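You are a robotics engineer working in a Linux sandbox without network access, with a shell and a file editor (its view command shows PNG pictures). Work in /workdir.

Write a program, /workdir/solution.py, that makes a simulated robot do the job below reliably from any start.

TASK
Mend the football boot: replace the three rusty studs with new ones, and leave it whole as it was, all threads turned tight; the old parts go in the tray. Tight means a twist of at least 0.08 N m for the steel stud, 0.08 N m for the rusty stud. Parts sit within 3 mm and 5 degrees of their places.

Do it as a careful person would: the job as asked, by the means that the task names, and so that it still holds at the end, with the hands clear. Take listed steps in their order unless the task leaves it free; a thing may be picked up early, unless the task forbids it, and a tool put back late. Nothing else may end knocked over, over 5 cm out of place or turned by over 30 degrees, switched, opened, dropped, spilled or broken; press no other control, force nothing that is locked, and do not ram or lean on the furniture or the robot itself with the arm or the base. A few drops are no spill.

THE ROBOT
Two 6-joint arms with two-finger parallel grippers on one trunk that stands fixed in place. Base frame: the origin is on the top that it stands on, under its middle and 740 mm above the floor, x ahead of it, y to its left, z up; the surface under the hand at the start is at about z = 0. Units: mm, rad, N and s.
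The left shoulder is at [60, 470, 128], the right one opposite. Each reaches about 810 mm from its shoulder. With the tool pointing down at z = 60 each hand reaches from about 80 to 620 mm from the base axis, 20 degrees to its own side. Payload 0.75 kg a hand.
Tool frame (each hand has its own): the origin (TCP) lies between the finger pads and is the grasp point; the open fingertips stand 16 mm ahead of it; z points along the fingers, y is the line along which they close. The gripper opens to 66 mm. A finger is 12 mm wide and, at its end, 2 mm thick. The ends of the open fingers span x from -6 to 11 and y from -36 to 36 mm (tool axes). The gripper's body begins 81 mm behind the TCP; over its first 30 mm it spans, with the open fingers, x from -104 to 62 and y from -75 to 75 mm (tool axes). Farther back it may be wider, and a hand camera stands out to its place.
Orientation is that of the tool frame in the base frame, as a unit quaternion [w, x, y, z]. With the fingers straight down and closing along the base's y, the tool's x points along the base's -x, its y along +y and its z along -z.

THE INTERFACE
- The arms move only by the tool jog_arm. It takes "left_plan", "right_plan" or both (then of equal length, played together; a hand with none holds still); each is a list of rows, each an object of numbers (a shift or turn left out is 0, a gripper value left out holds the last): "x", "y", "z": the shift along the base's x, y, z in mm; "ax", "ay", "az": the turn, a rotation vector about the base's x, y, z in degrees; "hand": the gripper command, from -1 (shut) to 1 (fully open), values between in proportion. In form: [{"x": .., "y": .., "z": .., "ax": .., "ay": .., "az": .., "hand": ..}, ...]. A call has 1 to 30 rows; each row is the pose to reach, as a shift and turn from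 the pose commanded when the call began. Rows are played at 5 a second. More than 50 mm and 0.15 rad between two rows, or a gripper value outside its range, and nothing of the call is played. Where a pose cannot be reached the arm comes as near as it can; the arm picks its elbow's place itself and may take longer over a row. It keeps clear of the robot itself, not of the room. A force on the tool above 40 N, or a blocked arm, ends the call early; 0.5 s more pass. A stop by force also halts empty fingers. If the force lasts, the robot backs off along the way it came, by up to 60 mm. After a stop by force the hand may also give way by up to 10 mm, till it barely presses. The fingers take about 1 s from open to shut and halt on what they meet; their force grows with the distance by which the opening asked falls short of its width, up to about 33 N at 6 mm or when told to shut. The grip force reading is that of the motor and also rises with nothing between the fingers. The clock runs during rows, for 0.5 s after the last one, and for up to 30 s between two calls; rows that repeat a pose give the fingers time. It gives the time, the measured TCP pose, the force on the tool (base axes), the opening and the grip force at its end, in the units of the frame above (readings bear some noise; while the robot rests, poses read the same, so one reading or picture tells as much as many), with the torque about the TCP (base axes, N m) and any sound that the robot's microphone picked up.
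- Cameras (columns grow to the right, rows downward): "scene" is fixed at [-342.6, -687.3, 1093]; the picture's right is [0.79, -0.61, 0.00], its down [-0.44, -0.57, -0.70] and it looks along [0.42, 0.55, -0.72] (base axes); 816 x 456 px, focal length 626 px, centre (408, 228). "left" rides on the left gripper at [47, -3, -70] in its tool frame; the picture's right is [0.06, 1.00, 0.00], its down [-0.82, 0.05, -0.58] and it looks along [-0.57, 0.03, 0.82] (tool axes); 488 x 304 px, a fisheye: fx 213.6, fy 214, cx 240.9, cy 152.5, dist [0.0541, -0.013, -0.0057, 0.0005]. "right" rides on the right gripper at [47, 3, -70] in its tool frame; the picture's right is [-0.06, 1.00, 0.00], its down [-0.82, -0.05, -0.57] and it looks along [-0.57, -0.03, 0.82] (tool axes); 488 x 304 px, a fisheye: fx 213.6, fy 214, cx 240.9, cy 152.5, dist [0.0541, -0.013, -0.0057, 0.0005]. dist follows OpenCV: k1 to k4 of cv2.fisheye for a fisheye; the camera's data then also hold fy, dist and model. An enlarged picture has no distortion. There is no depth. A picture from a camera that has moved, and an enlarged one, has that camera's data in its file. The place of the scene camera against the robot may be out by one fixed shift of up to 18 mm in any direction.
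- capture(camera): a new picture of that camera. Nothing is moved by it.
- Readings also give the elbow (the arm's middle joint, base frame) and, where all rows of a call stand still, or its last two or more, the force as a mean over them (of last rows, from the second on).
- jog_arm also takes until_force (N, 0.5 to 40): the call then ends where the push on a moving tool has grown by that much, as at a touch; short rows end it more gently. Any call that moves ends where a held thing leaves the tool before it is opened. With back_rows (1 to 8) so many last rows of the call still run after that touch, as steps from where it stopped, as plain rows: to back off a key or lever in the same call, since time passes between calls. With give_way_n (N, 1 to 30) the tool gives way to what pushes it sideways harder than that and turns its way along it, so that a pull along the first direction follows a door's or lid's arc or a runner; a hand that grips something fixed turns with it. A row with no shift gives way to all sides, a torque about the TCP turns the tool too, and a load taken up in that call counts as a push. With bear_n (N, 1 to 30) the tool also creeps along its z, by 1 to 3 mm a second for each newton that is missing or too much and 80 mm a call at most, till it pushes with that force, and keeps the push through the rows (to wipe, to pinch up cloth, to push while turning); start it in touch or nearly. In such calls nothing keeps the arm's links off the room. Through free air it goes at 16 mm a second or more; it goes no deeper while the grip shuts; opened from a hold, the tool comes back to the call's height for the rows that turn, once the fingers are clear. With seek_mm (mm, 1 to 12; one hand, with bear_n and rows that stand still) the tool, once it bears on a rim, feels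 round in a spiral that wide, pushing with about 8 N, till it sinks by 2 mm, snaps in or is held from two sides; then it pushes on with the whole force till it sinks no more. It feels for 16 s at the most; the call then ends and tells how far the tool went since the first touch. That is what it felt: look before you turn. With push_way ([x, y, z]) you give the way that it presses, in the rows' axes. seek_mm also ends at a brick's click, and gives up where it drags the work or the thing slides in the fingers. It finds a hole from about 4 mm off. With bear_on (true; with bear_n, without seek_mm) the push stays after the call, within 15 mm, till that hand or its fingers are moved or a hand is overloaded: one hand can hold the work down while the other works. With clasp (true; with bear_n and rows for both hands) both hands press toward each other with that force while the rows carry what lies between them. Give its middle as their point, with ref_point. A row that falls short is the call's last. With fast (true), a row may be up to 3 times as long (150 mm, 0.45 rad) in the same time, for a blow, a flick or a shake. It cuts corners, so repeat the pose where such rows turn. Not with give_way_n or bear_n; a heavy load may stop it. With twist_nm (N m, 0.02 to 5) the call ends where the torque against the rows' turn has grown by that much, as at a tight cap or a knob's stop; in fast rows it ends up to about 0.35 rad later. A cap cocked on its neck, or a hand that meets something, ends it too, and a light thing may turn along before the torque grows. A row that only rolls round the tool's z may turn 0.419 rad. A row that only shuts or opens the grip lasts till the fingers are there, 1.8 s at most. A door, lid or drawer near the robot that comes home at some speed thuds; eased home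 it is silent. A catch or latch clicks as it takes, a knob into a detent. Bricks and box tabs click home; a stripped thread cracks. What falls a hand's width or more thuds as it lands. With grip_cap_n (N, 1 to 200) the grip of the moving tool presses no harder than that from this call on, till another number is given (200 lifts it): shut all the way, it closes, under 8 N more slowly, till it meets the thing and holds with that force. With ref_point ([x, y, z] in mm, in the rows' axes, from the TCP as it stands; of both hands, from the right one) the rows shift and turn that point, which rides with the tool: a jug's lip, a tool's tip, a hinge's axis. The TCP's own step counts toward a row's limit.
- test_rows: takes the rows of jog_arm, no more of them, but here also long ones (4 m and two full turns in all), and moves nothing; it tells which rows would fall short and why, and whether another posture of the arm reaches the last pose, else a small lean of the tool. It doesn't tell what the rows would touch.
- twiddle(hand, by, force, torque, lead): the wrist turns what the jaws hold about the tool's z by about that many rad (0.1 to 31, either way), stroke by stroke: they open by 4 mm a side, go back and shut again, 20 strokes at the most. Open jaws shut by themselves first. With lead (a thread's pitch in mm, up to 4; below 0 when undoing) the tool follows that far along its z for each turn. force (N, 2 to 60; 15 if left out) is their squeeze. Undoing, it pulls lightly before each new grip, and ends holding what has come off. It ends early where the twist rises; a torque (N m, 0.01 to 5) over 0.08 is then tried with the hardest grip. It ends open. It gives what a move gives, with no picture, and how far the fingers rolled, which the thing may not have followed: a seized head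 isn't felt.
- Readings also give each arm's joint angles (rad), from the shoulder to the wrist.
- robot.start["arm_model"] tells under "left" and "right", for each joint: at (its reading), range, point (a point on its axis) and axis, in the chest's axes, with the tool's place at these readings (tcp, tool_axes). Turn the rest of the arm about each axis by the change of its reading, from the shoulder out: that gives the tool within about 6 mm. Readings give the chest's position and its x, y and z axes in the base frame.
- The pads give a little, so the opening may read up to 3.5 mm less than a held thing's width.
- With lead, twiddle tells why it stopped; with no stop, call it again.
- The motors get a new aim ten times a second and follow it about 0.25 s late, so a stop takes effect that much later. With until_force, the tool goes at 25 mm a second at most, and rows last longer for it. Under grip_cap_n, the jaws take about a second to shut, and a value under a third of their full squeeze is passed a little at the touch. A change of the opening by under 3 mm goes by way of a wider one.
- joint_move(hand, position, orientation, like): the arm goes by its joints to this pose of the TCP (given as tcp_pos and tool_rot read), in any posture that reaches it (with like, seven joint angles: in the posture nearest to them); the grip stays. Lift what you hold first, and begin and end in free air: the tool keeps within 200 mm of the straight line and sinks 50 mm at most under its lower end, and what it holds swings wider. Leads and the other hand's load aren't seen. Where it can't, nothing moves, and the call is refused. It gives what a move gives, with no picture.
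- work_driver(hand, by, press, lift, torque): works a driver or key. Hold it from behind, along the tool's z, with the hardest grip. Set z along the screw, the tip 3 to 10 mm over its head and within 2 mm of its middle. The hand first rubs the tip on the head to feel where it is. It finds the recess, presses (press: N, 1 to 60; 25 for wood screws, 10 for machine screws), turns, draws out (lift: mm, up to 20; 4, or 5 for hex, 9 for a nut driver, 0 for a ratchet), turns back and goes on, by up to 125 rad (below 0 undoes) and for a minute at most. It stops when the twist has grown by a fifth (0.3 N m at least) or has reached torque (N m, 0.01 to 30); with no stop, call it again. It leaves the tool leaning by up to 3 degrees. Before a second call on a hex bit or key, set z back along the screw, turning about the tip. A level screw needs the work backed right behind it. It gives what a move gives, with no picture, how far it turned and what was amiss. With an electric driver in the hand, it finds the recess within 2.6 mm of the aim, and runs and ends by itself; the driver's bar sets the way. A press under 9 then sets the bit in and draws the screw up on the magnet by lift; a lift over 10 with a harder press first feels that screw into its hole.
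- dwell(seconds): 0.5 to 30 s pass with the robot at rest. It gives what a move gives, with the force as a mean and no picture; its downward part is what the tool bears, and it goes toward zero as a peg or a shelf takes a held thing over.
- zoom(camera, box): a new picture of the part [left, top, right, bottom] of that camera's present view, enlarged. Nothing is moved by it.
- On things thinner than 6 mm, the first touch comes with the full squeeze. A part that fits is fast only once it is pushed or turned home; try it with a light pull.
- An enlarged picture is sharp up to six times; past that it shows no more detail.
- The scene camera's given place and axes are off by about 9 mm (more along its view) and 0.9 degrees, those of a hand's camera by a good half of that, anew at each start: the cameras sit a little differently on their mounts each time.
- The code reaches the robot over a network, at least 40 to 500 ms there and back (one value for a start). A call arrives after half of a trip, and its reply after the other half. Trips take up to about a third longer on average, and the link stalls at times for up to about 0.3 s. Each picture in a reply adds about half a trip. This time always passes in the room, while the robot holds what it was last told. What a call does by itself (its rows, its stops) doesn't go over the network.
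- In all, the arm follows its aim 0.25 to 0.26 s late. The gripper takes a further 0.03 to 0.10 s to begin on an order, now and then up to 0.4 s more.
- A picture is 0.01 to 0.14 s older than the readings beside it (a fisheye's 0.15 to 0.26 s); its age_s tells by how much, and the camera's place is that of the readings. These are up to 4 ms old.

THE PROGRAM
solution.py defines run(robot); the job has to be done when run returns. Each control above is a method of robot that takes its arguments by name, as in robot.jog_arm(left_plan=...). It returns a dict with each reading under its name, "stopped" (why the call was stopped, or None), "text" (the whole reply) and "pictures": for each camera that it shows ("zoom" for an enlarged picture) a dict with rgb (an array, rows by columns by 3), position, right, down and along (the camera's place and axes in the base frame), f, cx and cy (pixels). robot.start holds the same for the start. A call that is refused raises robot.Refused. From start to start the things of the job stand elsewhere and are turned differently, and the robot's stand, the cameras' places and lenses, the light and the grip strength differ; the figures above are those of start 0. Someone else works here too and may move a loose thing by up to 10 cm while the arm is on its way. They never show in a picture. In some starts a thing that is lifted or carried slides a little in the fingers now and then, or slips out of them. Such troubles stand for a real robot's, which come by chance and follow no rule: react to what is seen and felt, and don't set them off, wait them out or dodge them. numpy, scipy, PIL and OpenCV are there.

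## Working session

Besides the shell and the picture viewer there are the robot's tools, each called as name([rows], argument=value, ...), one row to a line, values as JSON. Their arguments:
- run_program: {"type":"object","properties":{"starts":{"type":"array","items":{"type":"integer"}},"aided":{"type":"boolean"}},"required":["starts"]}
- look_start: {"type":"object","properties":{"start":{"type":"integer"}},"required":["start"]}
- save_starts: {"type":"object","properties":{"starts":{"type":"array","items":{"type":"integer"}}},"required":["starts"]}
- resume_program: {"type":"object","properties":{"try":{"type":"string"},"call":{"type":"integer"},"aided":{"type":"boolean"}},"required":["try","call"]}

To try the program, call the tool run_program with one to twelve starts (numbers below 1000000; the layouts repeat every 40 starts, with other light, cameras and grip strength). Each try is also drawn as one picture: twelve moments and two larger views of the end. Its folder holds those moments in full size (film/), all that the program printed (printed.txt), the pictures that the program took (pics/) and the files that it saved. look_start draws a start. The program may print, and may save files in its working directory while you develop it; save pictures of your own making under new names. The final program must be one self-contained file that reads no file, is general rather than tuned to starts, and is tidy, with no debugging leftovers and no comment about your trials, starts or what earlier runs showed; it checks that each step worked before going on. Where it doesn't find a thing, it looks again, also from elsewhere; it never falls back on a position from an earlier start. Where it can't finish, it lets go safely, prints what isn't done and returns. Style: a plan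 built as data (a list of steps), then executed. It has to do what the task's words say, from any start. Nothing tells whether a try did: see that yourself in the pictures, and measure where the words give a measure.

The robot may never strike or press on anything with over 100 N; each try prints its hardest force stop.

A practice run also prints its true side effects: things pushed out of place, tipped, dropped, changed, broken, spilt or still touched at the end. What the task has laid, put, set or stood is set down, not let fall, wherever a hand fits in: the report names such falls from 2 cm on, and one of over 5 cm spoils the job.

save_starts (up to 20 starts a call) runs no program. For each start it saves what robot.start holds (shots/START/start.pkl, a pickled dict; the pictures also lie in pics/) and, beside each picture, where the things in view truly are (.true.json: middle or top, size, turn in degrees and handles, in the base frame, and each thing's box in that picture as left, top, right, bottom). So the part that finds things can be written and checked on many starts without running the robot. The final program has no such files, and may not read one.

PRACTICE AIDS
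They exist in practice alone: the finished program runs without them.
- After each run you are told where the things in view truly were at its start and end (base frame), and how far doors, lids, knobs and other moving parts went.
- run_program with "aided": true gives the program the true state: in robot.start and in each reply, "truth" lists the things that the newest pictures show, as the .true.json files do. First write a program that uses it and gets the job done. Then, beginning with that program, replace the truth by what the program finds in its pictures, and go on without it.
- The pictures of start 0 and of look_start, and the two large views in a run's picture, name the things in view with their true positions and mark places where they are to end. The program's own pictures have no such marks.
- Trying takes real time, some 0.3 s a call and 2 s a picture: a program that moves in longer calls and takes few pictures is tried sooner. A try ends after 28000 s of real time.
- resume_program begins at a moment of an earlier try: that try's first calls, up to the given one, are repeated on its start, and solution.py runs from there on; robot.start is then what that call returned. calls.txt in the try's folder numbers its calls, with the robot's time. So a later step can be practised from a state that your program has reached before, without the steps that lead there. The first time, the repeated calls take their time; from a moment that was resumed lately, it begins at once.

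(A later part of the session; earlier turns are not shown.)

```bash
cd /workdir && cat k_30*.py k_40*.py
```

```text
# ---------------------------------------------------------------------------------------------
# One arm: its readings, what they are off by, its camera and its moves.
# ---------------------------------------------------------------------------------------------

class Trouble(Exception):
    """A step did not work out."""


class Arm:
    # What the readings may be off by: six joints (degrees), the hand on the wrist and the arm's foot (mm, degrees).
    ERROR_SPREAD = np.array([1.0, 0.7, 0.7, 3.0, 3.0, 3.0, 0.4, 0.4, 0.5, 0.3, 0.3, 0.3, 2.0, 2.0, 3.0])

    def __init__(self, robot, name):
        self.robot, self.name = robot, name
        start = robot.start
        self.chain = Kinematics(start["arm_model"][name], np.array(start["chest position"]))
        self.error = np.zeros(len(self.ERROR_SPREAD))
        self.fixes, self.stud, self.hold, self.table_tint = [], None, None, None
        self.parked = self.chain.inverse(pose(POINTING_DOWN, [290, self.chain.shoulder[1], 320]))
        self.note(start)
        self.lens = Shot(start["pictures"][name])
        self.mount = inv(self.read) @ self.lens.camera
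        self.given_mount = self.mount.copy()

    def note(self, reply):
        w, x, y, z = reply[self.name + "_tool_rot"]
        self.read = pose(Rotation.from_quat([x, y, z, w]).as_matrix(), reply[self.name + "_tcp_pos"])
        self.joints = np.array(reply[self.name + "_joint angles"])[Kinematics.JOINTS]
        self.opening = reply[self.name + "_width"]
        self.force = np.array(reply[self.name + "_wrist_force"])
        self.moment = np.array(reply[self.name + "_moment"])
        self.reply = reply
        return reply

    def links(self, joints, error=None):
        """Where the elbow, the wrist and the tool truly are when the joints are read so."""
        error = self.error if error is None else error
        elbow, wrist, _, tool = self.chain.links(joints + np.radians(error[:6]))
        return elbow + error[12:], wrist + error[12:], shifted(tool @ small_pose(error[6:12]), error[12:])

    def truly(self, read, error=None):
        """Where the tool truly is when its pose is read so."""
        return self.links(self.chain.inverse(read), error)[2]

    def joints_for(self, tool):
        """How the joints read when the tool truly is there."""
        joints = self.chain.inverse(shifted(tool, -self.error[12:]) @ inv(small_pose(self.error[6:12])))
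        return joints - np.radians(self.error[:6])

    def as_read(self, tool):
        return self.chain.forward(self.joints_for(tool))

    @property
    def tool(self):
        return self.truly(self.read)

    def misfit(self, error, boot):
        """How badly these errors of the readings explain where the camera was seen to be against the boot."""
        read, seen, covariance = (np.array(column) for column in zip(*self.fixes))
        age = np.where(np.arange(len(read)) == len(read) - 1, 0.3, 1.0)
        covariance = covariance + np.diag([0.7] * 3 + [0.3] * 3) ** 2 * age[:, None, None] ** 2
        gap = pose_gap(self.truly(read, error) @ self.mount, boot @ seen)
        return np.r_[np.linalg.solve(np.linalg.cholesky(covariance), gap[..., None]).ravel(), error / self.ERROR_SPREAD]

    # -- looking

    def picture(self, box):
        reply = self.robot.zoom(camera=self.name, box=[float(b) for b in box])
        shot = Shot(reply["pictures"]["zoom"], self.joints, self.opening)
        shot.read = self.read
        shot.camera = self.tool @ self.mount
        for corners in finger_corners(self.opening):
            shot.hide(apply(inv(self.mount), corners))
        return shot

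    def look_at(self, points, border=8):
        """An enlarged picture that just holds these points, as far as the camera's view does."""
        at = self.lens.pixels(apply(inv(self.tool @ self.mount), np.reshape(points, (-1, 3))))
        low, high = at.min(axis=0) - border, at.max(axis=0) + border
        size = self.lens.size
        half = np.minimum(np.maximum((high - low) / 2, 40), [150, size[1] / 2])
        middle = np.clip((low + high) / 2, half, size - half)
        return self.picture(np.r_[middle - half, middle + half])

    def calibrate_camera(self):
        """Finds how the camera sits on the hand, from the open fingers in its picture."""
        shot = self.picture([130, 50, 354, 250])
        shot.hidden[:] = 0

        def frame_of(x):
            return inv(small_pose(x) @ self.given_mount)

        fits = [fit_outline(shot, lambda frame: finger_outline(shot, frame), frame_of, [x, y, 0, 0, 0, 0],
                            [6, 6, 6, 0.4, 0.4, 0.4], (30, 16, 8, 4, 2, 2), np.zeros(6))
                for x, y in ((0, 0), (4, 3), (-4, 3), (4, -3), (-4, -3))]
        x, share, _ = max(fits, key=lambda fit: fit[1])
        if share > 0.7:
            self.mount = small_pose(x) @ self.given_mount
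        return share > 0.7

    # -- moving

    def lead(self, joints, way):
        """How far the joints' commands must lead to hold them against gravity and to move them this way."""
        elbow, wrist, _, tool = self.chain.links(joints)
        outward = about(2, self.chain.sign * joints[0])[:, 0]
        upper, fore, hand = np.diff([self.chain.shoulder, elbow, wrist, tool[:3, 3]], axis=0) @ outward / 100
        sag = [0, 5.0 * upper + 3.6 * fore + 0.5 * hand, 2.4 * fore + 2.2 * hand, 0, 1 + 1.2 * hand, 0]
        friction = [2, max(3, 2.9 * upper + 3.3 * fore), 1 + 2.6 * abs(fore), 3, 4.5, 2]
        return (np.multiply(friction, way) - sag) / 1000

    def take_aim(self):
        """Commands a pose outright, so that the commanded pose is known from here on."""
        self.aim = self.chain.forward(self.joints + self.lead(self.joints, 0))
        x, y, z, w = Rotation.from_matrix(self.aim[:3, :3]).as_quat()
        self.note(self.robot.joint_move(hand=self.name, position=self.aim[:3, 3].tolist(), orientation=[w, x, y, z]))

    def play(self, gaps, opening=None, **options):
        """Plays rows, each a shift and a turn from the pose commanded so far. Tells if all were played."""
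        rows = [dict(zip(("x", "y", "z", "ax", "ay", "az"), map(float, gap))) for gap in gaps]
        for row in rows if opening is not None else ():
            row["hand"] = float(np.clip(2 * opening / FULL_OPENING - 1, -1, 1))
        aim, read = self.aim, self.read
        self.note(self.robot.jog_arm(**{self.name + "_plan": rows}, **options))
        stopped = self.reply["stopped"]
        if stopped is None:
            self.aim = moved_by(aim, gaps[-1])
        elif "measured one" in self.reply["text"]:
            self.aim = self.read
        else:
            went = pose_gap(read, self.read)
            self.aim = min((moved_by(aim, gap) for gap in gaps), key=lambda end: norm(pose_gap(aim, end) - went))
        return stopped is None

    def command(self, aims, step=40.0, **options):
        """Commands these poses one after the other, in rows no longer than `step`."""
        rows = []
        for start, end in zip([self.aim] + list(aims), aims):
            gap = pose_gap(start, end)
            count = int(max(1, np.ceil(norm(gap[:3]) / step), np.ceil(norm(gap[3:]) / 8)))
            rows += [moved_by(start, gap * k / count) for k in range(1, count + 1)]
        return all(self.play([pose_gap(self.aim, row) for row in rows[first:first + 20]], **options)
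                   for first in range(0, len(rows), 20))

    def rows_between(self, first, last):
        tools = self.chain.forward(np.linspace(first, last, 9))
        gaps = pose_gap(tools[:-1], tools[1:])
        return int(np.max(norm(gaps[:, :3]) / 36 + 0, initial=norm(gaps[:, 3:]).max() / 7.4) * 8) + 1

    def follow(self, path, **options):
        """Takes the joints through these angles."""
        ways = np.clip(np.diff([self.joints] + list(path), axis=0) / 0.0015, -1, 1)
        return self.command([self.chain.forward(q + self.lead(q, way)) for q, way in zip(path, ways)], **options)

    def slide(self, tool, step=20.0, **options):
        """Goes straight to a pose."""
        start = self.tool
        gap = pose_gap(start, tool)
        count = int(max(1, np.ceil(norm(gap[:3]) / step), np.ceil(norm(gap[3:]) / 6)))
        poses = np.array([moved_by(start, gap * k / count) for k in range(1, count + 1)])
        return self.follow(self.joints_for(poses), **options)

    def jog(self, shift, step=30.0, **options):
        return self.command([shifted(self.aim, shift)], step, **options)

    def grip(self, opening, **options):
        return self.play(np.zeros((1, 6)), opening, **options)

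    def roll(self, radians, step=0.4, **options):
        """Turns the last joint alone."""
        count = int(np.ceil(abs(radians) / step))
        whole = np.r_[0, 0, 0, self.aim[:3, 2] * np.degrees(radians)]
        return self.play([whole * k / count for k in range(1, count + 1)], **options)

    def settle(self, tool, within=1.0, rounds=8, point=(0, 0, TIP)):
        """Brings a point of the tool to its place in this pose, with as few of the heavy joints as will do."""
        goal = self.as_read(tool) @ pose(place=point)
        weight = np.array([1, 1, 1, 0.6, 0.6, 0.6])

        def miss(joints):
            return pose_gap(self.chain.forward(joints) @ pose(place=point), goal) * weight

        push = np.zeros(6)
        for _ in range(rounds):
            joints = self.chain.inverse(self.read)
            gap = miss(joints)
            if norm(gap) < within:
                return True
            slope = np.array([(gap - miss(joints + 1e-4 * e)) / 1e-4 for e in np.eye(6)]).T
            for free in ([3, 4, 5], [2, 3, 4, 5], [0, 2, 3, 4, 5], [0, 1, 2, 3, 4, 5]):
                change = np.zeros(6)
                change[free] = np.linalg.lstsq(slope[:, free], gap, rcond=None)[0]
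                if norm(gap - slope @ change) < 0.6 * within:
                    break
            way = np.clip(change / 0.0015, -1, 1)
            push *= np.sign(push) == np.sign(change)
            if not self.command([self.chain.forward(joints + change + push + self.lead(joints, way))]):
                return False
            stuck = (self.chain.inverse(self.read) - joints) * way < 0.3 * np.abs(change)
            push = np.clip(push + stuck * 0.0025 * way, -0.008, 0.008)
        return norm(miss(self.chain.inverse(self.read))) < within


# ---------------------------------------------------------------------------------------------
# What stands on the table, and ways for an arm to move clear of it.
# ---------------------------------------------------------------------------------------------

TRAY_HALF, TRAY_FLOOR = np.array([65.0, 50.0, 14.0]), 4.0
BLOCK_HALF = np.array([65.0, 75.0, 10.0])
PLATE, PLATE_HALF = pose(place=[0, 44, 0]), np.array([55.0, 81.0, 13.0])     # the foot of the boot's stand
LEAFLET_WIDTH, LEAFLET_LENGTH, LEAFLET_LEAN = 420.0, 305.0, 30.0
TALLEST = 275.0


def hand_balls(opening):
    """Balls (x, y, z, radius) that cover the hand, in the tool's frame."""
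    balls = [[0, y, -93, 27] for y in (-58, -29, 0, 29, 58)] + [[0, 0, z, 38] for z in (-130, -165)]
    balls += [[50, 0, -78, 18], [-84, -8, -112, 28], [-84, 8, -112, 28], [-52, 0, -125, 26]]
    for z in (16, 9, 1, -8, -18, -30, -45, -60):
        low, high, thick = (np.interp(z, (-45, -30, 16), size) for size in ((-20, -11, -1.8), (31, 20, 8), (24, 21, 1.4)))
        balls += [[x, side * (opening / 2 + y), z, 0.06 * (TIP - z)]
                  for side in (-1, 1) for x in (low, (low + high) / 2, high) for y in (0, thick)]
    return np.array(balls, float)


def sole_distances(reach=260):
    """A map, one cell a millimetre, of the distance to the sole's rim; below zero inside."""
    inside = np.zeros((2 * reach + 1, 2 * reach + 1), np.uint8)
    cv2.fillPoly(inside, [np.round(SOLE_UPPER[:, 1::-1] + reach).astype(np.int32)], 1)
    return cv2.distanceTransform(1 - inside, cv2.DIST_L2, 5) - cv2.distanceTransform(inside, cv2.DIST_L2, 5)


class Stud:
    """A stud's frame has its origin at the end of the shank and its z toward the tip of the head."""

    def __init__(self, frame, rusty, socket=None):
        self.frame, self.rusty, self.socket = frame, rusty, socket
        self.threaded = self.tight = socket is not None
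        self.in_tray = False

    @property
    def middle(self):
        return apply(self.frame, [0, 0, STUD_MIDDLE])

    @property
    def done(self):
        return self.in_tray if self.rusty else self.tight


class Room:
    """Things are boxes with rounded edges: (frame, half sizes, radius of the rounding)."""

    SOLE = sole_distances()

    def __init__(self, shoulders):
        self.boot = self.tray = self.block = self.leaflet = None
        self.surveyed = False
        self.studs = []
        self.robot = [(pose(place=[0, 0, 10]), (8, 8, 0), 44), (pose(turn([0, -20, 0])), (0, 0, 900), 34)]
        for shoulder in shoulders:
            foot = pose(place=np.r_[shoulder[:2], 0])
            self.robot += [(shifted(foot @ pose(turn([0, 0, yaw])), 0), (102, 42, 22), 0) for yaw in (0, 45, 90, 135)]
            self.robot += [(foot, (0, 0, 110), 72), (shifted(foot, [-130, 0, 0]), (75, 60, 75), 0)]

    def stud_in(self, socket):
        return next((stud for stud in self.studs if stud.socket == socket), None)

    def bare_sockets(self):
        return [socket for socket in range(len(SOCKETS)) if self.stud_in(socket) is None]

    def standing_in(self, socket, height=THREAD_LENGTH, boot=None):
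        """The frame of a stud that stands so far out of a socket; left to itself it stands loose on the thread."""
        return (self.boot if boot is None else boot) @ pose(place=seat(socket) + height * UP)

    def platforms(self):
        """The flat things that a stud may rest on, as (frame, half sizes, height)."""
        listed = ((self.block, BLOCK_HALF, 2 * BLOCK_HALF[2]), (self.boot @ PLATE, PLATE_HALF, PLATE_HALF[2]),
                  (self.tray, TRAY_HALF, TRAY_FLOOR))
        return [platform for platform in listed if platform[0] is not None]

    def level(self, place):
        """The height of the surface under this place."""
        return next((height for frame, half, height in self.platforms() if lies_over(place, frame, half)), 0.0)

    def in_tray(self, place):
        return self.tray is not None and lies_over(place, self.tray, TRAY_HALF)

    def solids(self, without=None):
        solids = list(self.robot)
        if not self.surveyed:
            return solids + [(pose(), (900, 900, TALLEST), 0)]
        solids += [(self.boot @ PLATE, PLATE_HALF, 0), (self.boot @ pose(place=[0, 55, 0]), (8, 25, 80), 30)]
        solids += [(self.boot @ pose(place=[*socket, SOCKET_TOP - 4]), (5, 5, 0), 4) for socket in SOCKETS]
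        solids += [(stud.frame @ pose(place=[0, 0, 13]), (0, 0, 4), STUD_RADIUS) for stud in self.studs if stud is not without]
        if self.block is not None:
            solids.append((shifted(self.block, BLOCK_HALF * UP), BLOCK_HALF, 0))
        if self.leaflet is not None:
            panel = self.leaflet @ pose(turn([0, LEAFLET_LEAN, 0])) @ pose(place=[40, 0, LEAFLET_LENGTH / 2])
            solids += [(panel, (40, LEAFLET_WIDTH / 2, LEAFLET_LENGTH / 2), 2),
                       (self.leaflet @ pose(place=[130, 0, 0]), (70, LEAFLET_WIDTH / 2, 100), 2)]
        if self.tray is not None:
            for axis, side in ((0, -1), (0, 1), (1, -1), (1, 1)):
                across = np.eye(3)[axis]
                wall = pose(place=TRAY_HALF * UP + side * across * (TRAY_HALF - 4))
                solids.append((self.tray @ wall, np.where(across, 4, TRAY_HALF), 0))
        return solids

    def distance(self, points, without=None):
        """How far points are from the nearest thing above the table."""
        flat = np.reshape(points, (-1, 3))
        nearest = np.full(len(flat), 99.0)
        for frame, half, radius in self.solids(without):
            near = np.flatnonzero(norm(flat - frame[:3, 3]) < norm(half) + radius + 70)
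            beyond = np.abs((flat[near] - frame[:3, 3]) @ frame[:3, :3]) - half
            nearest[near] = np.minimum(nearest[near], outside(beyond) - radius)
        if self.surveyed:
            local = apply(inv(self.boot), flat)
            cell = np.clip(np.round(local[:, :2] + len(self.SOLE) // 2), 0, len(self.SOLE) - 1).astype(int)
            beyond = np.c_[self.SOLE[cell[:, 0], cell[:, 1]], np.maximum(local[:, 2] - SOLE_TOP - 1, 70 - local[:, 2])]
            nearest = np.minimum(nearest, outside(beyond))
        return nearest.reshape(np.shape(points)[:-1])

    def clearance(self, arm, joints, opening, without=None, load=None):
        """The arm's least distance to anything, for each row of joint angles; -99 where it cannot go."""
        result = np.full(len(joints), -99.0)
        able = arm.chain.slack(joints) > 0.03
        elbow, wrist, tool = arm.links(joints[able])
        balls = hand_balls(opening)
        if load is not None:
            balls = np.vstack([balls, np.r_[apply(load, [0, 0, 12]), 12]])
        hand = apply(tool, balls[:, :3])
        forearm = wrist[:, None] + (elbow - wrist)[:, None] * np.linspace(0, 0.8, 6)[:, None]
        points, radii = np.concatenate([hand, forearm], axis=1), np.r_[balls[:, 3], 48, 48, 42, 32, 32, 32]
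        gaps = np.minimum(self.distance(points, without), points[..., 2] + 4) - radii
        upper = (elbow - arm.chain.shoulder)[:, None]
        from_shoulder = hand[:, :11] - arm.chain.shoulder
        part = np.clip(np.sum(from_shoulder * upper, axis=2, keepdims=True) / arm.chain.upper ** 2, 0, 1)
        own = norm(from_shoulder - part * upper) - radii[:11] - 30
        result[able] = np.minimum(gaps.min(axis=1), own.min(axis=1))
        return result

    def in_sight(self, eyes, target, without=None, width=8.0):
        """Whether nothing stands between each of these places and the target."""
        part = np.linspace(0.06, 0.95, 24)[:, None]
        return np.all(self.distance(target + (eyes[:, None] - target) * part, without) > width * (1 - part.T), axis=1)

    def way(self, arm, goal, opening, without=None, load=None):
        """Joint angles that lead from where the arm is to `goal`, clear of everything; None if there are none."""
        ends = np.array([arm.joints, goal])
        at_ends = self.clearance(arm, ends, opening, without, load)

        def between(a, b):
            return np.linspace(a, b, int(np.max(np.abs(b - a) * [45, 45, 35, 20, 20, 8])) + 2)

        def free(path):
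            needed = np.min(np.maximum(at_ends, 0) - 1.5 + 25 * norm(path[:, None, :5] - ends[:, :5]), axis=1)
            inner = path[np.all(norm(path[:, None] - ends) > 0.04, axis=1)]
            return np.all(self.clearance(arm, inner, opening, without, load) > np.minimum(needed, 18)[
                np.all(norm(path[:, None] - ends) > 0.04, axis=1)])

        chance = np.random.default_rng(0)
        nodes, blocked = ends, set()
        for spread in (0, 0.12, 0.25, 0.5):
            if spread:
                more = ends[0] + np.clip(chance.uniform(-0.5, 1.5, (150, 1)), 0, 1) * (ends[1] - ends[0])
                more += spread * (chance.normal(size=(150, 6)) * [0.6, 0.6, 1, 1, 1, 0.5] - [0, 1, 0.5, 0, 0, 0])
                nodes = np.vstack([nodes, more[self.clearance(arm, more, opening, without, load) > 22][:40]])
            length = norm((nodes[:, None] - nodes) * [1, 1, 0.8, 0.4, 0.4, 0.1]) + 0.05
            for _ in range(150):
                for a, b in blocked:
                    length[a, b] = length[b, a] = 0
                before = shortest_path(length, indices=1, return_predecessors=True)[1]
                if before[0] < 0:
                    break
                stops = [0]
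                while stops[-1] != 1:
                    stops.append(before[stops[-1]])
                bad = {(a, b) for a, b in zip(stops, stops[1:]) if not free(between(nodes[a], nodes[b]))}
                if not bad:
                    return nodes[stops]
                blocked |= bad
        return None


def lies_over(place, frame, half):
    return np.all(np.abs(apply(inv(frame), place)[:2]) < half[:2])


def outside(beyond):
    """The distance to a box, from how far a point lies beyond each pair of its faces."""
    return norm(np.maximum(beyond, 0)) + np.minimum(beyond.max(axis=-1), 0)


# ---------------------------------------------------------------------------------------------
# Ways to hold a stud. A hold is the stud's pose in the tool's frame.
# ---------------------------------------------------------------------------------------------

HELD_OPENING, OPENING = 18.0, 32.0
BACK_OFF, HOVER = 40.0, 30.0
STROKE = 5.6              # rad of the last joint
TURNING_HEIGHT = 10.3     # of the fingertips on a stud that is home; they so stay clear of the socket's boss
SLANTS = np.array([0, 10, 20, 30, 38, 45, 52, 60, 68, 78, 90, 102, 114])
SLANTS = np.r_[SLANTS, -SLANTS[1:]]


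def hold_at(slant):
    """The hold in which the fingers lie at this angle (degrees) to the stud's axis."""
    pinch = [1.2 + 1.8 * min(1, abs(slant) / 45), 0, TIP - 5.5]
    return pose(place=pinch) @ pose(turn([0, slant, 0]) @ POINTING_DOWN) @ pose(place=[0, 0, -STUD_BAND])


HOLDS = np.array([hold_at(slant) for slant in SLANTS])
AROUND = pose(about(2, np.radians(np.arange(0, 360, 10))))
ATTITUDES = np.array([turn([0, 0, heading]) @ turn([0, lean, 0]) @ POINTING_DOWN
                      for lean in (-45, -30, -15, 0, 15, 30, 45, 58) for heading in range(0, 360, 15)])
TRAY_PLACES = np.array([[x, y, TRAY_FLOOR] for x in (-34, -17, 0, 17, 34) for y in (-18, 0, 18)])


def backed_off(tool, distance=BACK_OFF):
    return tool @ pose(place=[0, 0, -distance])


def cost_of(room, arm, tools, without=None):
    """How awkward it is to grip or let go at these poses of the tool; inf where it cannot be done.

    The open hand must have room there and on its way back, and the shut one on its way up.
    """
    flat = tools.reshape(-1, 4, 4)
    joints = arm.joints_for(flat)
    gap = room.clearance(arm, joints, OPENING, without)
    for moved, opening in ((backed_off(flat, 15), OPENING), (backed_off(flat), OPENING),
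                           (shifted(flat, 12 * UP), HELD_OPENING), (shifted(flat, HOVER * UP), HELD_OPENING)):
        some = gap > 0
        there = arm.joints_for(moved[some])
        steady = np.abs(there - joints[some]).max(axis=1) < 0.6
        gap[some] = np.minimum(gap[some], np.where(steady, room.clearance(arm, there, opening, without), -99))
    cramped = 12 / (np.clip(gap, 0, 15) + 1) + 0.1 / np.clip(arm.chain.slack(joints), 0.03, 0.3)
    low_view = np.maximum(angle(flat[:, :3, :3] @ (arm.mount[:3, 3] - [0, 0, TIP]), UP) - 40, 0) / 20
    cost = cramped + low_view ** 2 + angle(-flat[:, :3, 2], UP) / 60
    return np.where(gap > 1, cost, np.inf).reshape(tools.shape[:-2])


def reaches(room, arm, frame, holds, without=None):
    """For each hold and each turn about the axis of a stud at `frame`: the tool's pose, and what it costs."""
    tools = frame @ AROUND @ inv(holds)[:, None]
    return tools, cost_of(room, arm, tools, without)


def layings(room, arm, hold, places):
    """For each place and each attitude of the tool: its pose when the stud it holds rests there, and what it costs."""
    stud = pose(ATTITUDES) @ hold
    lowest = apply(stud, np.vstack([STUD_HEAD, STUD_SHANK]))[..., 2].min(axis=1)
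    tools = pose(ATTITUDES, places[:, None] - np.c_[apply(stud, [STUD_MIDDLE * UP])[:, 0, :2], lowest])
    room_there = room.distance(places + STUD_MIDDLE * UP)[:, None]
    return tools, cost_of(room, arm, tools) + np.where(room_there > 12, 60 / np.clip(room_there, 12, 40), np.inf)


def cheapest(tools, cost):
    if not np.isfinite(cost).any():
        raise Trouble("there is no room for the hand")
    return tools[np.unravel_index(cost.argmin(), cost.shape)]


def turning_pose(arm, stud, last_joint):
    """The tool upright about a stud that is screwed home at this frame, with the arm's last joint so."""
    tool = pose(POINTING_DOWN, stud[:3, 3] + (TURNING_HEIGHT + TIP) * UP)
    roll = arm.chain.sign * (np.asarray(last_joint) - arm.joints_for(tool)[5])
    return tool @ pose(about(2, np.nan_to_num(roll))) @ pose(place=[-0.6, 0, 0])


def lined_up(tool, hold, frame):
    """The tool's pose, turned as little as may be from `tool`, that puts the stud it holds so on the frame's z axis."""
    axes = tilting((tool @ hold)[:3, 2], frame[:3, 2]) @ tool[:3, :3]
    return pose(axes, frame[:3, 3] - axes @ hold[:3, 3])


def slant_of(hold):
    return np.degrees(np.arctan2(-hold[..., 0, 2], -hold[..., 2, 2]))
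```

```bash
cd /workdir && cat k_50*.py
```

```text
# ---------------------------------------------------------------------------------------------
# Recognising things in pictures.
# ---------------------------------------------------------------------------------------------

CELL = 2.5
GRID = np.stack(np.meshgrid(np.arange(-80, 680, CELL), np.arange(-620, 520, CELL), indexing="ij"), axis=-1)


def from_above(shot, image, height, unseen=0.0):
    """Lays a one-channel image of the shot onto the table's grid, at this height."""
    local = apply(inv(shot.camera), np.concatenate([GRID, np.full(GRID.shape[:2] + (1,), height)], axis=-1))
    at = shot.pixels(local)
    flat = np.clip(at - 0.5, -9, 9999).astype(np.float32)
    laid = cv2.remap(image.astype(np.float32), flat[..., 0], flat[..., 1], cv2.INTER_LINEAR)
    return np.where(shot.sees(at) & (local[..., 2] > 0), laid, unseen).astype(np.float32)


def best_places(evidence, outline, yaws, rim=10.0):
    """For each yaw, where a flat shape has the most evidence inside it and the least around it; best first."""
    half = int((norm(outline).max() + rim) / CELL) + 2
    places = []
    for yaw in yaws:
        inside = np.zeros((2 * half + 1, 2 * half + 1), np.uint8)
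        corners = outline @ turn([0, 0, yaw])[:2, :2].T / CELL + half
        cv2.fillPoly(inside, [np.round(corners[:, ::-1] * 16).astype(np.int32)], 1, shift=4)
        ring = (cv2.distanceTransform(1 - inside, cv2.DIST_L2, 5) <= rim / CELL) & (inside == 0)
        score = cv2.filter2D(evidence, -1, inside / inside.sum() - ring / ring.sum(), borderType=cv2.BORDER_CONSTANT)
        cell = np.unravel_index(score.argmax(), score.shape)
        places.append((score[cell], on_table(*GRID[cell], yaw)))
    return sorted(places, key=lambda place: -place[0])


def fit_boot(shot, boot, tight, bare, spread=(3, 3, 3, 1, 1, 1), search=10.0):
    """Where the picture shows the boot to be, starting within about `search` mm of the frame `boot`.

    Returns its frame, the share of its outline that lies on edges, and the covariance of the camera's pose against it.
    """
    eye = shot.camera[:3, 3]
    pivot, pixel = pose(place=eye), (eye[2] - SOLE_TOP + 30) / shot.focal[0]

    def frame_of(x):
        return pivot @ small_pose(x) @ inv(pivot) @ boot

    x, share, covariance = fit_outline(shot, lambda frame: boot_outline(shot, frame, tight, bare),
                                       lambda x: inv(shot.camera) @ frame_of(x), np.zeros(6), spread,
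                                       np.maximum(search / pixel / np.array([1, 2, 4, 8, 16]), 2))
    return frame_of(x), share, covariance


def search_boot(shot):
    """Like fit_boot, wherever the boot is: its sole is white, with darker things all around."""
    white = cv2.GaussianBlur(shot.rgb.min(axis=2).astype(np.float32), (0, 0), 1.0)
    dark, light = np.percentile(white[shot.hidden == 0], [40, 96])
    evidence = from_above(shot, ramp(white, dark, light + 1) - 0.4, SOLE_TOP - 2)
    best = best_places(evidence, SOLE_UPPER[:, :2], range(0, 360, 5))[0][1]
    fits = [fit_boot(shot, best @ pose(turn([0, 0, yaw])), (), (), (15, 15, 15, 3, 3, 4), 18) for yaw in (0, 180)]
    return fit_boot(shot, max(fits, key=lambda fit: fit[1])[0], range(len(SOCKETS)), (), (12, 12, 12, 3, 3, 3))


def redness(shot, points):
    """How much redder than blue the picture is at these points, as a log ratio; nan if they are hidden."""
    at = shot.project(points)
    if not shot.sees(at).all():
        return np.nan
    red, _, blue = np.log(np.median(shot.colours(at[None])[0], axis=0) + 5)
    return red - blue


# -- things on the table, which is green

def tints(colours):
    """How green, how warm and how light colours are, as log ratios."""
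    red, green, blue = np.moveaxis(np.log(colours + 5.0), -1, 0)
    return green - (red + blue) / 2, red - blue, (red + green + blue) / 3


def ramp(values, low, high):
    return np.clip((values - low) / (high - low), 0, 1).astype(np.float32)


class Paints:
    """For each pixel of a shot, from 0 to 1, how much it looks like the table, wood, the red tray and so on."""

    def __init__(self, shot, table_tint, blur=1.0):
        """The table's tint as this camera last saw it, if it did, serves where too little of the table shows."""
        green, warm, light = tint = tints(cv2.GaussianBlur(shot.rgb.astype(np.float32), (0, 0), blur))
        bare = (green > 0.1) & (np.abs(warm) < 0.4) & (light > 3.8) & (shot.hidden == 0)
        if table_tint is None and bare.sum() < 200:
            bare = shot.hidden == 0
        if table_tint is None or bare.mean() > 0.15:
            bare &= green > np.median(green[bare]) - 0.04
            table_tint = [np.median(values[bare]) for values in tint]
        else:
            bare &= False

        def beyond_table(values):
            small = [cv2.resize(image.astype(np.float32), (61, 61), interpolation=cv2.INTER_AREA)
                     for image in (bare * values, bare)]
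            local = cv2.GaussianBlur(small[0], (0, 0), 5) / (cv2.GaussianBlur(small[1], (0, 0), 5) + 0.02)
            return values - cv2.resize(local, values.shape[::-1])

        green, warm, light = (beyond_table(values - usual) for values, usual in zip(tint, table_tint))
        self.table_tint = table_tint
        self.red = ramp(warm, 0.3, 0.7) * ramp(-green, 0.35, 0.5)
        self.wood = ramp(warm, 0.25, 0.5) * ramp(green, -0.25, -0.18)
        self.rust = ramp(warm, 0.3, 0.6) * ramp(-green, 0.18, 0.25) * (1 - self.red)
        self.table = ramp(green, -0.085, -0.025) * ramp(-np.abs(warm), -0.4, -0.25) * ramp(light, -1.1, -0.7)
        self.grey = ramp(-green, 0.025, 0.085) * ramp(-np.abs(warm), -0.5, -0.3) * ramp(light, -0.9, -0.5)


def box_corners(half, rounding=0.0):
    """The corners of a box that stands on the table."""
    return np.array([[x * (half[0] - rounding), y * (half[1] - rounding), 0] + point for x in (-1, 1) for y in (-1, 1)
                     for point in rings([[rounding, 0], [rounding, 2 * half[2]]], 12 if rounding else 1)])


def warmer_inside(colours):
    warm = tints(colours)[1]
    return (warm[:, :-4] - warm[:, 4:]) / 0.15


def find_box(shot, paint, half, rounding=0.0):
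    """How sure it is, from 0 to 1, that a warm-coloured box of this size shows, and its frame."""
    outline = half[:2] * [[1, 1], [1, -1], [-1, -1], [-1, 1]]
    score, guess = best_places(from_above(shot, paint, 1.3 * half[2]), outline, range(0, 180, 10))[0]
    if score < 0.3:
        return 0.0, None
    corners = box_corners(half, rounding)
    pixel = norm(shot.camera[:3, 3] - guess[:3, 3]) / shot.focal[0]
    x, share, _ = fit_outline(shot, lambda frame: [(*hull_outline(shot, frame, corners, 4), warmer_inside)],
                              lambda x: inv(shot.camera) @ guess @ pose(turn([0, 0, x[3]]), x[:3]),
                              np.zeros(4), [10, 10, 3, 8], np.maximum(np.array([12, 6, 3, 2]) / pixel, 2),
                              within=max(1.0, 0.8 / pixel))
    found = guess @ pose(turn([0, 0, x[3]]), x[:3])
    return score * share, found


def find_leaflet(shots, paints):
    """The frame of the leaflet, at the middle of its front foot with x to its back; None if none shows."""
    along, up = np.meshgrid(np.linspace(-0.94, 0.94, 9), np.linspace(0.04, 0.96, 6))
    edge = np.linspace(-0.94, 0.94, 16)
    samples = [np.c_[along.ravel(), up.ravel()], np.c_[edge, np.full(16, 0.025)], np.c_[edge, np.full(16, -0.03)],
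               np.c_[np.repeat([-1.05, 1.05], 6), np.tile(np.linspace(0.05, 0.6, 6), 2)]]
    weights = np.concatenate([np.full(len(part), weight / len(part)) for part, weight in zip(samples, (1, 1, -1, -0.5))])
    along, up = np.vstack(samples).T
    points = np.c_[0 * up, along * LEAFLET_WIDTH / 2, up * LEAFLET_LENGTH] @ turn([0, LEAFLET_LEAN, 0]).T

    def frames(x):
        return pose(about(2, np.radians(x[:, 2])), np.c_[x[:, :2], 0 * x[:, 0]])

    def scores(x):
        total, seen = 0, 0
        for shot, paint in zip(shots, paints):
            local = apply(inv(shot.camera) @ frames(x), points)
            at = shot.pixels(local)
            visible = shot.sees(at) & (local[..., 2] > 0)
            at = np.clip(at, 0, shot.size - 1).astype(int)
            total = total + visible * (paint.grey - paint.table)[at[..., 1], at[..., 0]]
            seen = seen + visible
        return total / (seen + 0.3) @ weights

    chance = np.random.default_rng(0)
    x = chance.uniform([220, -520, -40], [640, 520, 40], (3000, 3))
    for spread in (24, 16, 10, 6, 4, 2):
        best = x[np.argsort(-scores(x))[:20]]
        x = np.vstack([best, np.repeat(best, 25, axis=0) + spread * chance.normal(size=(500, 3)) * [0.6, 1.5, 0.2]])
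    score = scores(x)
    return frames(x)[score.argmax()] if score.max() > 1.2 else None


# -- studs

RESTING_TILTS = (0, 90, 114)     # on its shank, on its knurl, on its cone


def resting(place, yaw, tilt):
    """The frame of a stud that rests on a level surface with its middle over this place."""
    axes = turn([0, 0, yaw]) @ turn([0, tilt, 0])
    lowest = np.min(np.vstack([STUD_HEAD, STUD_SHANK]) @ axes[2])
    return pose(axes, np.asarray(place) - STUD_MIDDLE * axes[:, 2] * [1, 1, 0] - lowest * UP)


def stud_spots(shot, paints):
    """The pixels at which a patch of steel or rust of about a stud's size shows, and whether it is rust."""
    spots = []
    for paint, rusty in ((paints.grey, False), (paints.rust, True)):
        patches = cv2.morphologyEx(((paint > 0.5) & (shot.hidden == 0)).astype(np.uint8), cv2.MORPH_OPEN,
                                   cv2.getStructuringElement(cv2.MORPH_ELLIPSE, (5, 5)))
        _, labels, stats, middles = cv2.connectedComponentsWithStats(patches)
        for label, middle in enumerate(middles[1:] + 0.5, 1):
            local = apply(inv(shot.camera), shot.on_level(middle, STUD_MIDDLE))
            area = stats[label, 4] * local[2] ** 3 / norm(local) / np.prod(shot.focal)
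            if not 70 < area < 1400:
                continue
            parts = [middle]
            if area > 520:     # perhaps several studs that touch
                parts += list(kmeans(np.argwhere(labels == label)[:, ::-1] + 0.5, 2 + int(area > 850), 3, seed=0)[0])
            for part in parts:
                ring = shot.project(shot.on_level(part, STUD_MIDDLE) + rings([[22, 0]], 24))
                ring = ring[shot.sees(ring)].astype(int)
                if np.sum((paints.table + paints.wood + paints.red)[ring[:, 1], ring[:, 0]]) > 11:
                    spots.append((part, rusty))
    return spots


def fit_stud(shot, stud, axes, spread, search=2.0, with_shank=True):
    """Fits a stud's frame to the picture, starting within about `search` mm of it.

    `spread` is how far it may be shifted along and turned about these axes.
    Returns the frame and the share of its outline that lies on edges.
    """
    middle = pose(axes, apply(stud, STUD_MIDDLE * UP))
    pixel = norm(shot.camera[:3, 3] - middle[:3, 3]) / shot.focal[0]

    def frame_of(x):
        return middle @ small_pose(x) @ inv(middle) @ stud

    x, share, _ = fit_outline(shot, lambda frame: stud_outline(shot, frame, 1.0, with_shank),
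                              lambda x: inv(shot.camera) @ frame_of(x), np.zeros(6), spread,
                              np.maximum(np.array([search, search / 2, 0.7, 0.6]) / pixel, 2), within=max(1.0, 0.3 / pixel))
    return frame_of(x), share


class StudSearch:
    """Tells how well a stud's edges and colour match a shot, for many shifts across the picture at once."""

    PIXELS_A_MM = 2.5
    BODY, AROUND = rings([[1.5, 25], [3, 20], [5, 14], [6, 9]], 8), 2.0

    def __init__(self, shot, paint, near):
        self.shot = shot
        self.scale = self.PIXELS_A_MM * norm(shot.camera[:3, 3] - near) / shot.focal[0]

        def scaled(image):
            return cv2.resize(image.astype(np.float32), None, fx=self.scale, fy=self.scale, interpolation=cv2.INTER_AREA)

        down, right = np.gradient(2 * np.log(cv2.GaussianBlur(scaled(shot.rgb), (0, 0), 0.9) + 12), axis=(0, 1))
        edges = [ramp(contrast(right * np.cos(a) + down * np.sin(a)), 0.2, 1.3) for a in np.arange(8) * np.pi / 8]
        maps = np.where(scaled(shot.hidden) > 0, 0.4, edges + [scaled(paint), 1 - scaled(paint)])
        self.maps = np.pad(maps, ((0, 0), (1, 1), (1, 1)), constant_values=0.4)

    def best(self, stud, within):
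        """The best score, from 0 to 1, of this frame shifted by up to so many mm, and the stud's middle's pixel then."""
        shot, frame = self.shot, inv(self.shot.camera) @ stud
        points, normals = (np.concatenate(part) for part in list(zip(*stud_outline(shot, frame)))[:2])
        rim, outward = hull_outline(shot, frame, np.vstack([STUD_HEAD, STUD_SHANK]), 3)
        parts = [(shot.pixels(apply(frame, points)), np.round(np.arctan2(*normals.T[::-1]) / np.pi * 8) % 8, 0.6),
                 (shot.pixels(apply(frame, self.BODY)), 8, 0.2),
                 (shot.pixels(apply(frame, rim)) + outward * self.AROUND * self.PIXELS_A_MM / self.scale, 9, 0.2)]
        steps = np.arange(-int(within * self.PIXELS_A_MM), within * self.PIXELS_A_MM)
        shifts = np.stack(np.meshgrid(steps, steps), axis=-1).reshape(-1, 2).astype(int)
        shifts, score = shifts[norm(shifts) <= steps[-1]], 0
        for at, layer, weight in parts:
            cell = np.clip((at * self.scale + 1).astype(int) + shifts[:, None], 0, np.array(self.maps.shape[:0:-1]) - 1)
            score = score + weight * self.maps[np.int_(layer), cell[..., 1], cell[..., 0]].mean(axis=1)
        return score.max(), shot.project(apply(stud, STUD_MIDDLE * UP)) + shifts[score.argmax()] / self.scale


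def find_stud(shot, paint, guesses, within, axes=np.eye(3), spread=(3, 3, 3, 0.3, 0.3, 8), plane=UP):
    """Which of these frames, shifted by up to so many mm in a plane, shows a stud: how sure that is, and the frame."""
    search = StudSearch(shot, paint, guesses[0][:3, 3])
    found = sorted(((*search.best(guess, within), guess) for guess in guesses), key=lambda entry: -entry[0])
    fits, tried = [], []
    for _, pixel, guess in found:
        if len(fits) < 4 and all(angle(guess[:3, 2], axis) > 12 for axis in tried):
            tried.append(guess[:3, 2])
            to_middle, ray = apply(guess, STUD_MIDDLE * UP) - shot.camera[:3, 3], shot.rays(pixel)
            across = ray if plane is None else plane
            frame, share = fit_stud(shot, shifted(guess, ray * (to_middle @ across) / (ray @ across) - to_middle), axes, spread)
            fits.append(((share + search.best(frame, 0.8)[0]) / 2, frame))
    return max(fits, key=lambda fit: fit[0])


def all_restings(place):
    return [resting(place, yaw, tilt) for tilt in RESTING_TILTS for yaw in range(0, 360, 10 if tilt else 360)]
```

```bash
cd /workdir && cat k_60*.py
```

```text
# ---------------------------------------------------------------------------------------------
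# Moving about and looking around.
# ---------------------------------------------------------------------------------------------

SURE = 0.66      # the least score at which a stud counts as seen


class Lookout:
    """The two arms and what is known of the table. One arm is out at a time, the other one waits aside."""

    def __init__(self, robot):
        self.arms = [Arm(robot, "right"), Arm(robot, "left")]
        self.room = Room([arm.chain.shoulder for arm in self.arms])
        self.out = list(self.arms)
        self.sureness = {"tray": 0.0, "block": 0.0}
        self.seen_in_tray = 0

    # -- moving

    def travel(self, arm, joints, without=None):
        """Takes an arm to these joint angles through free air."""
        for other in [other for other in self.out if other is not arm]:
            self.park(other)
        self.out = [arm]
        self.go(arm, joints, without)

    def go(self, arm, joints, without=None):
        stops = self.room.way(arm, joints, arm.opening, without, arm.hold)
        if stops is None:
            raise Trouble(f"the {arm.name} arm finds no free way")
        path = [q for a, b in zip(stops, stops[1:]) for q in np.linspace(a, b, arm.rows_between(a, b) + 1)[1:]]
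        if not arm.follow(path):
            raise Trouble(f"the {arm.name} arm was stopped: {arm.reply['stopped']}")

    def park(self, arm):
        self.go(arm, arm.parked)
        self.out = [other for other in self.out if other is not arm]

    def viewpoint(self, arm, target, eyes, costs=0.0, without=None):
        """The cheapest joint angles that put the camera at one of `eyes`, with the target clear of the fingers."""
        axes = axes_along(target - eyes)[:, None] @ AROUND[::2, :3, :3] @ turn([0, 19 if arm.hold is None else 10, 0])
        joints = arm.joints_for(pose(axes, eyes[:, None] - axes @ arm.mount[:3, 3]))
        cost = norm((joints - arm.joints) * [0.3, 0.3, 0.3, 0.3, 0.3, 0.15]) + 0.5 * np.abs(joints[..., 3])
        cost = np.where(arm.chain.slack(joints) > 0.08, cost + np.reshape(costs, (-1, 1)), np.inf)
        if self.room.surveyed and target[2] < SOLE_TOP:
            cost[~self.room.in_sight(eyes, target, without)] = np.inf
        joints, cost = joints.reshape(-1, 6), cost.ravel()
        order = np.argsort(cost)[:np.isfinite(cost).sum()]
        for first in range(0, len(order), 100):
            some = order[first:first + 100]
            free = some[self.room.clearance(arm, joints[some], FULL_OPENING, load=arm.hold) > 15]
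            if len(free):
                return joints[free[0]]
        return None

    def look_from(self, arm, target, eye, without=None):
        """Aims an arm's camera at the target, from `eye` or as near to it as it gets."""
        shifts = np.stack(np.meshgrid(*[np.arange(-135, 136, 45)] * 2, [0, 25, 50]), axis=-1).reshape(-1, 3)
        joints = self.viewpoint(arm, np.asarray(target, float), np.add(eye, shifts), norm(shifts) / 40, without)
        if joints is not None:
            self.travel(arm, joints)
        return joints is not None

    def mask(self, shot, arm, boot=None, without=None):
        """Marks what the held stud and, if given, the boot at this frame hide."""
        if arm.hold is not None:
            shot.hide_things([apply(arm.tool @ arm.hold, part) for part in (STUD_HEAD, STUD_SHANK)])
        if boot is not None:
            shot.hide_things([apply(boot, np.vstack([SOLE_UPPER, SOLE_LOWER]))])
            shot.hide_things([apply(stud.frame, STUD_HEAD) for stud in self.room.studs if stud.socket is not None])
        return shot

    # -- the boot, which also shows each arm what its readings are off by

    def fix(self, arm, points=SOLE_UPPER):
        """Looks at these points of the boot and corrects the arm's idea of where it is.

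        Returns the shot, and where the boot then lies by that arm's reckoning.
        """
        room = self.room
        tight = [stud.socket for stud in room.studs if stud.tight]
        if room.surveyed:
            shot = self.mask(arm.look_at(apply(room.boot, points)), arm)
            found, share, covariance = fit_boot(shot, room.boot, tight, room.bare_sockets())
            for x, y in ((6, 0), (-6, 0), (0, 6), (0, -6)) if share < 0.75 else ():
                guess = shifted(room.boot, shot.camera[:3, :3] @ [x, y, 0])
                found, share, covariance = max((found, share, covariance), fit_boot(shot, guess, tight, room.bare_sockets()),
                                               key=lambda fit: fit[1])
        else:
            shot = arm.look_at(apply(room.boot, points), 25)
            found, share, covariance = search_boot(shot)
        eye = inv(found) @ shot.camera
        DBG('fix', arm, shot, eye @ inv(arm.mount), share, covariance, tight, room)
        if share < 0.65:
            return None, None
        arm.fixes.append((arm.read, eye, covariance))
        arm.error = least_squares(arm.misfit, arm.error, loss="soft_l1", args=(room.boot,)).x
        shot.camera = arm.tool @ arm.mount
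        return shot, shot.camera @ inv(eye)

    def ready(self):
        for arm in self.arms:
            arm.take_aim()
            arm.grip(FULL_OPENING)
            self.park(arm)
        for arm in self.arms:
            for x, y in ((None, None), (330, 380), (250, 300), (380, 470)):
                if x is not None:
                    self.look_from(arm, [x, -arm.chain.sign * y, 0], [x, -arm.chain.sign * y, 385])
                if arm.calibrate_camera():
                    break
            else:
                raise Trouble(f"the {arm.name} camera did not make out its fingers")

    def find_boot(self):
        arm = self.arms[0]
        for x, y in ((220, 0), (280, -60), (160, -60), (240, 120), (240, -200)):
            if not self.look_from(arm, [x + 10, y + 20, SOLE_TOP], [x, y - 70, 420]):
                continue
            found, share, _ = search_boot(arm.picture([94, 2, 394, 302]))
            if share > 0.7:
                self.room.boot = on_table(*apply(found, SOLE_TOP * UP)[:2], yaw_of(found))
                return
        raise Trouble("the boot was not found")

    def learn_arms(self):
        """Views the boot from several sides with each arm, and settles where it is and what is rusty."""
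        room, reds = self.room, []
        room.studs = [Stud(room.standing_in(k, 0), False, k) for k in range(len(SOCKETS))]
        middle = apply(room.boot, [0, 0, SOLE_TOP])
        for arm in self.arms:
            for x, y in ((0, 60), (-110, 110), (90, 130), (-20, 200), (0, -20), (60, 60), (-60, 40)):
                if len(arm.fixes) < 4 and self.look_from(arm, middle, np.r_[middle[:2] + [x, -arm.chain.sign * y], 385]):
                    shot, boot = self.fix(arm)
                    if shot is not None:
                        reds.append([redness(shot, apply(boot, seat(k) + rings([[2, 21]], 8))) for k in range(len(SOCKETS))])
            if len(arm.fixes) < 2:
                raise Trouble(f"the {arm.name} camera did not make out the boot")
        count = len(Arm.ERROR_SPREAD)
        x = np.r_[self.arms[0].error, self.arms[1].error, room.boot[:2, 3], yaw_of(room.boot)]
        x = least_squares(lambda x: np.concatenate([arm.misfit(x[k * count:(k + 1) * count], on_table(*x[-3:]))
                                                    for k, arm in enumerate(self.arms)]), x, loss="soft_l1").x
        self.arms[0].error, self.arms[1].error, room.boot = x[:count], x[count:-3], on_table(*x[-3:])
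        red = np.nanmedian(reds, axis=0)
        room.studs = [Stud(room.standing_in(k, 0), red[k] > np.nanmin(red) + 0.5, k) for k in range(len(SOCKETS))]

    # -- the table

    def stud_near(self, place, within):
        near = [stud for stud in self.room.studs if norm(place - stud.middle) < within]
        return min(near, key=lambda stud: norm(place - stud.middle), default=None)

    def close_look(self, arm, middle, rusty, within, guesses, plane=UP):
        """Enlarges a place; how sure it is that a stud rests within so many mm of it, and that stud's frame."""
        shot = self.mask(arm.look_at(middle + (within + 20) * np.vstack([np.eye(3), -np.eye(3)]), 0), arm, self.room.boot)
        if not shot.sees(shot.project(middle), 20):
            return 0.0, None
        paints = Paints(shot, arm.table_tint, 1.5)
        sure, frame = find_stud(shot, paints.rust if rusty else paints.grey, guesses, within, plane=plane)
        DBG('stud', arm, shot, sure, frame)
        return sure, frame

    def wide_look(self, arm):
        shot = self.mask(arm.picture([114, 0, 374, 260]), arm, self.room.boot)
        paints = Paints(shot, arm.table_tint)
        arm.table_tint = paints.table_tint
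        DBG('wide', arm, shot, self.room)
        return shot, paints

    def scan(self, arm):
        """Takes in the tray, the block and the loose studs that the camera has before it."""
        room = self.room
        shot, paints = self.wide_look(arm)
        for name, paint, half, rounding in (("tray", paints.red, TRAY_HALF, 12), ("block", paints.wood, BLOCK_HALF, 0)):
            sure, frame = find_box(shot, paint, half, rounding)
            DBG('box', arm, name, '%.2f' % sure, frame is not None and frame[:3, 3])
            if sure > np.clip(self.sureness[name], 0.25, 0.55):
                self.sureness[name] = sure
                setattr(room, name, on_table(*frame[:2, 3], yaw_of(frame)))
                if name == "tray":
                    room.studs = [stud for stud in room.studs if not stud.in_tray]
        self.note_studs(arm, shot, paints)
        self.seen_in_tray = max(self.seen_in_tray, sum(stud.in_tray and stud.rusty for stud in room.studs))
        return shot, paints

    def note_studs(self, arm, shot, paints):
        """Looks closely wherever a stud seems to have come or gone."""
        room, eye, spots = self.room, shot.camera[:3, 3], []
        for pixel, rusty in stud_spots(shot, paints):
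            place = shot.on_level(pixel, STUD_MIDDLE + room.level(shot.on_level(pixel, 25)))
            if angle(eye - place, UP) < 40 and not lies_over(place, room.boot @ PLATE, PLATE_HALF):
                spots.append((place, rusty))
        for stud in [stud for stud in room.studs if stud.socket is None]:
            in_view = shot.sees(shot.project(stud.middle + rings([[18, 0]], 8)), 8).all() and angle(eye - stud.middle, UP) < 30
            if in_view and room.in_sight(eye[None], stud.middle, stud)[0]:
                if all(norm(place - stud.middle) > 14 for place, _ in spots):
                    spots.append((stud.middle, stud.rusty))
                    room.studs.remove(stud)
        for place, rusty in spots:
            if self.stud_near(place, 9) is None:
                sure, frame = self.close_look(arm, place, rusty, 8, all_restings(np.r_[place[:2], room.level(place)]))
                if sure > SURE:
                    stud = self.stud_near(apply(frame, STUD_MIDDLE * UP), 15.5)
                    if stud is None:
                        stud = Stud(frame, rusty)
                        room.studs.append(stud)
                    stud.frame, stud.in_tray = frame, room.in_tray(place)

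    def look_down_at(self, arm, place, height):
        """Scans the table around a place, if the arm gets a view of it."""
        place = place * [1, 1, 0]
        there = self.look_from(arm, place + 40 * UP, place + height * UP)
        if there:
            self.scan(arm)
        return there

    def tray_is_there(self, arm):
        """Whether what shows of the tray's place is red, and what shows of its surroundings is not."""
        shot, paints = self.wide_look(arm)
        flat = np.stack(np.meshgrid(*[np.linspace(-1.6, 1.6, 33)] * 2), axis=-1).reshape(-1, 2)
        local = apply(inv(shot.camera) @ self.room.tray, np.c_[flat * TRAY_HALF[:2], np.full(len(flat), 2 * TRAY_HALF[2])])
        at = shot.pixels(local)
        shown = shot.sees(at) & (local[:, 2] > 0)
        column, row = at[shown].astype(int).T
        red, extent = (paints.red + paints.rust)[row, column] > 0.5, np.abs(flat[shown]).max(axis=1)
        wrong = np.sum(~red[extent < 0.75]) + np.sum(red[extent > 1.3])
        DBG('traycheck', arm, np.sum(extent < 0.75), np.sum(~red[extent < 0.75]), np.sum(extent > 1.3), np.sum(red[extent > 1.3]))
        return wrong < 8

    def survey(self):
        """Looks over the whole table from above."""
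        room, (x, y) = self.room, self.room.boot[:2, 3]
        right, left = self.arms
        views = []
        for arm, x, y in ((left, x - 110, 230), (left, x + 100, 230), (right, x + 100, y - 20), (right, x - 100, y - 20),
                          (right, 150, -230), (right, 340, -250), (right, 230, -420)):
            if self.look_from(arm, [x, y, 0], [x, y, 385]):
                views.append(self.scan(arm))
        room.leaflet = find_leaflet(*zip(*views))
        room.surveyed = True
```

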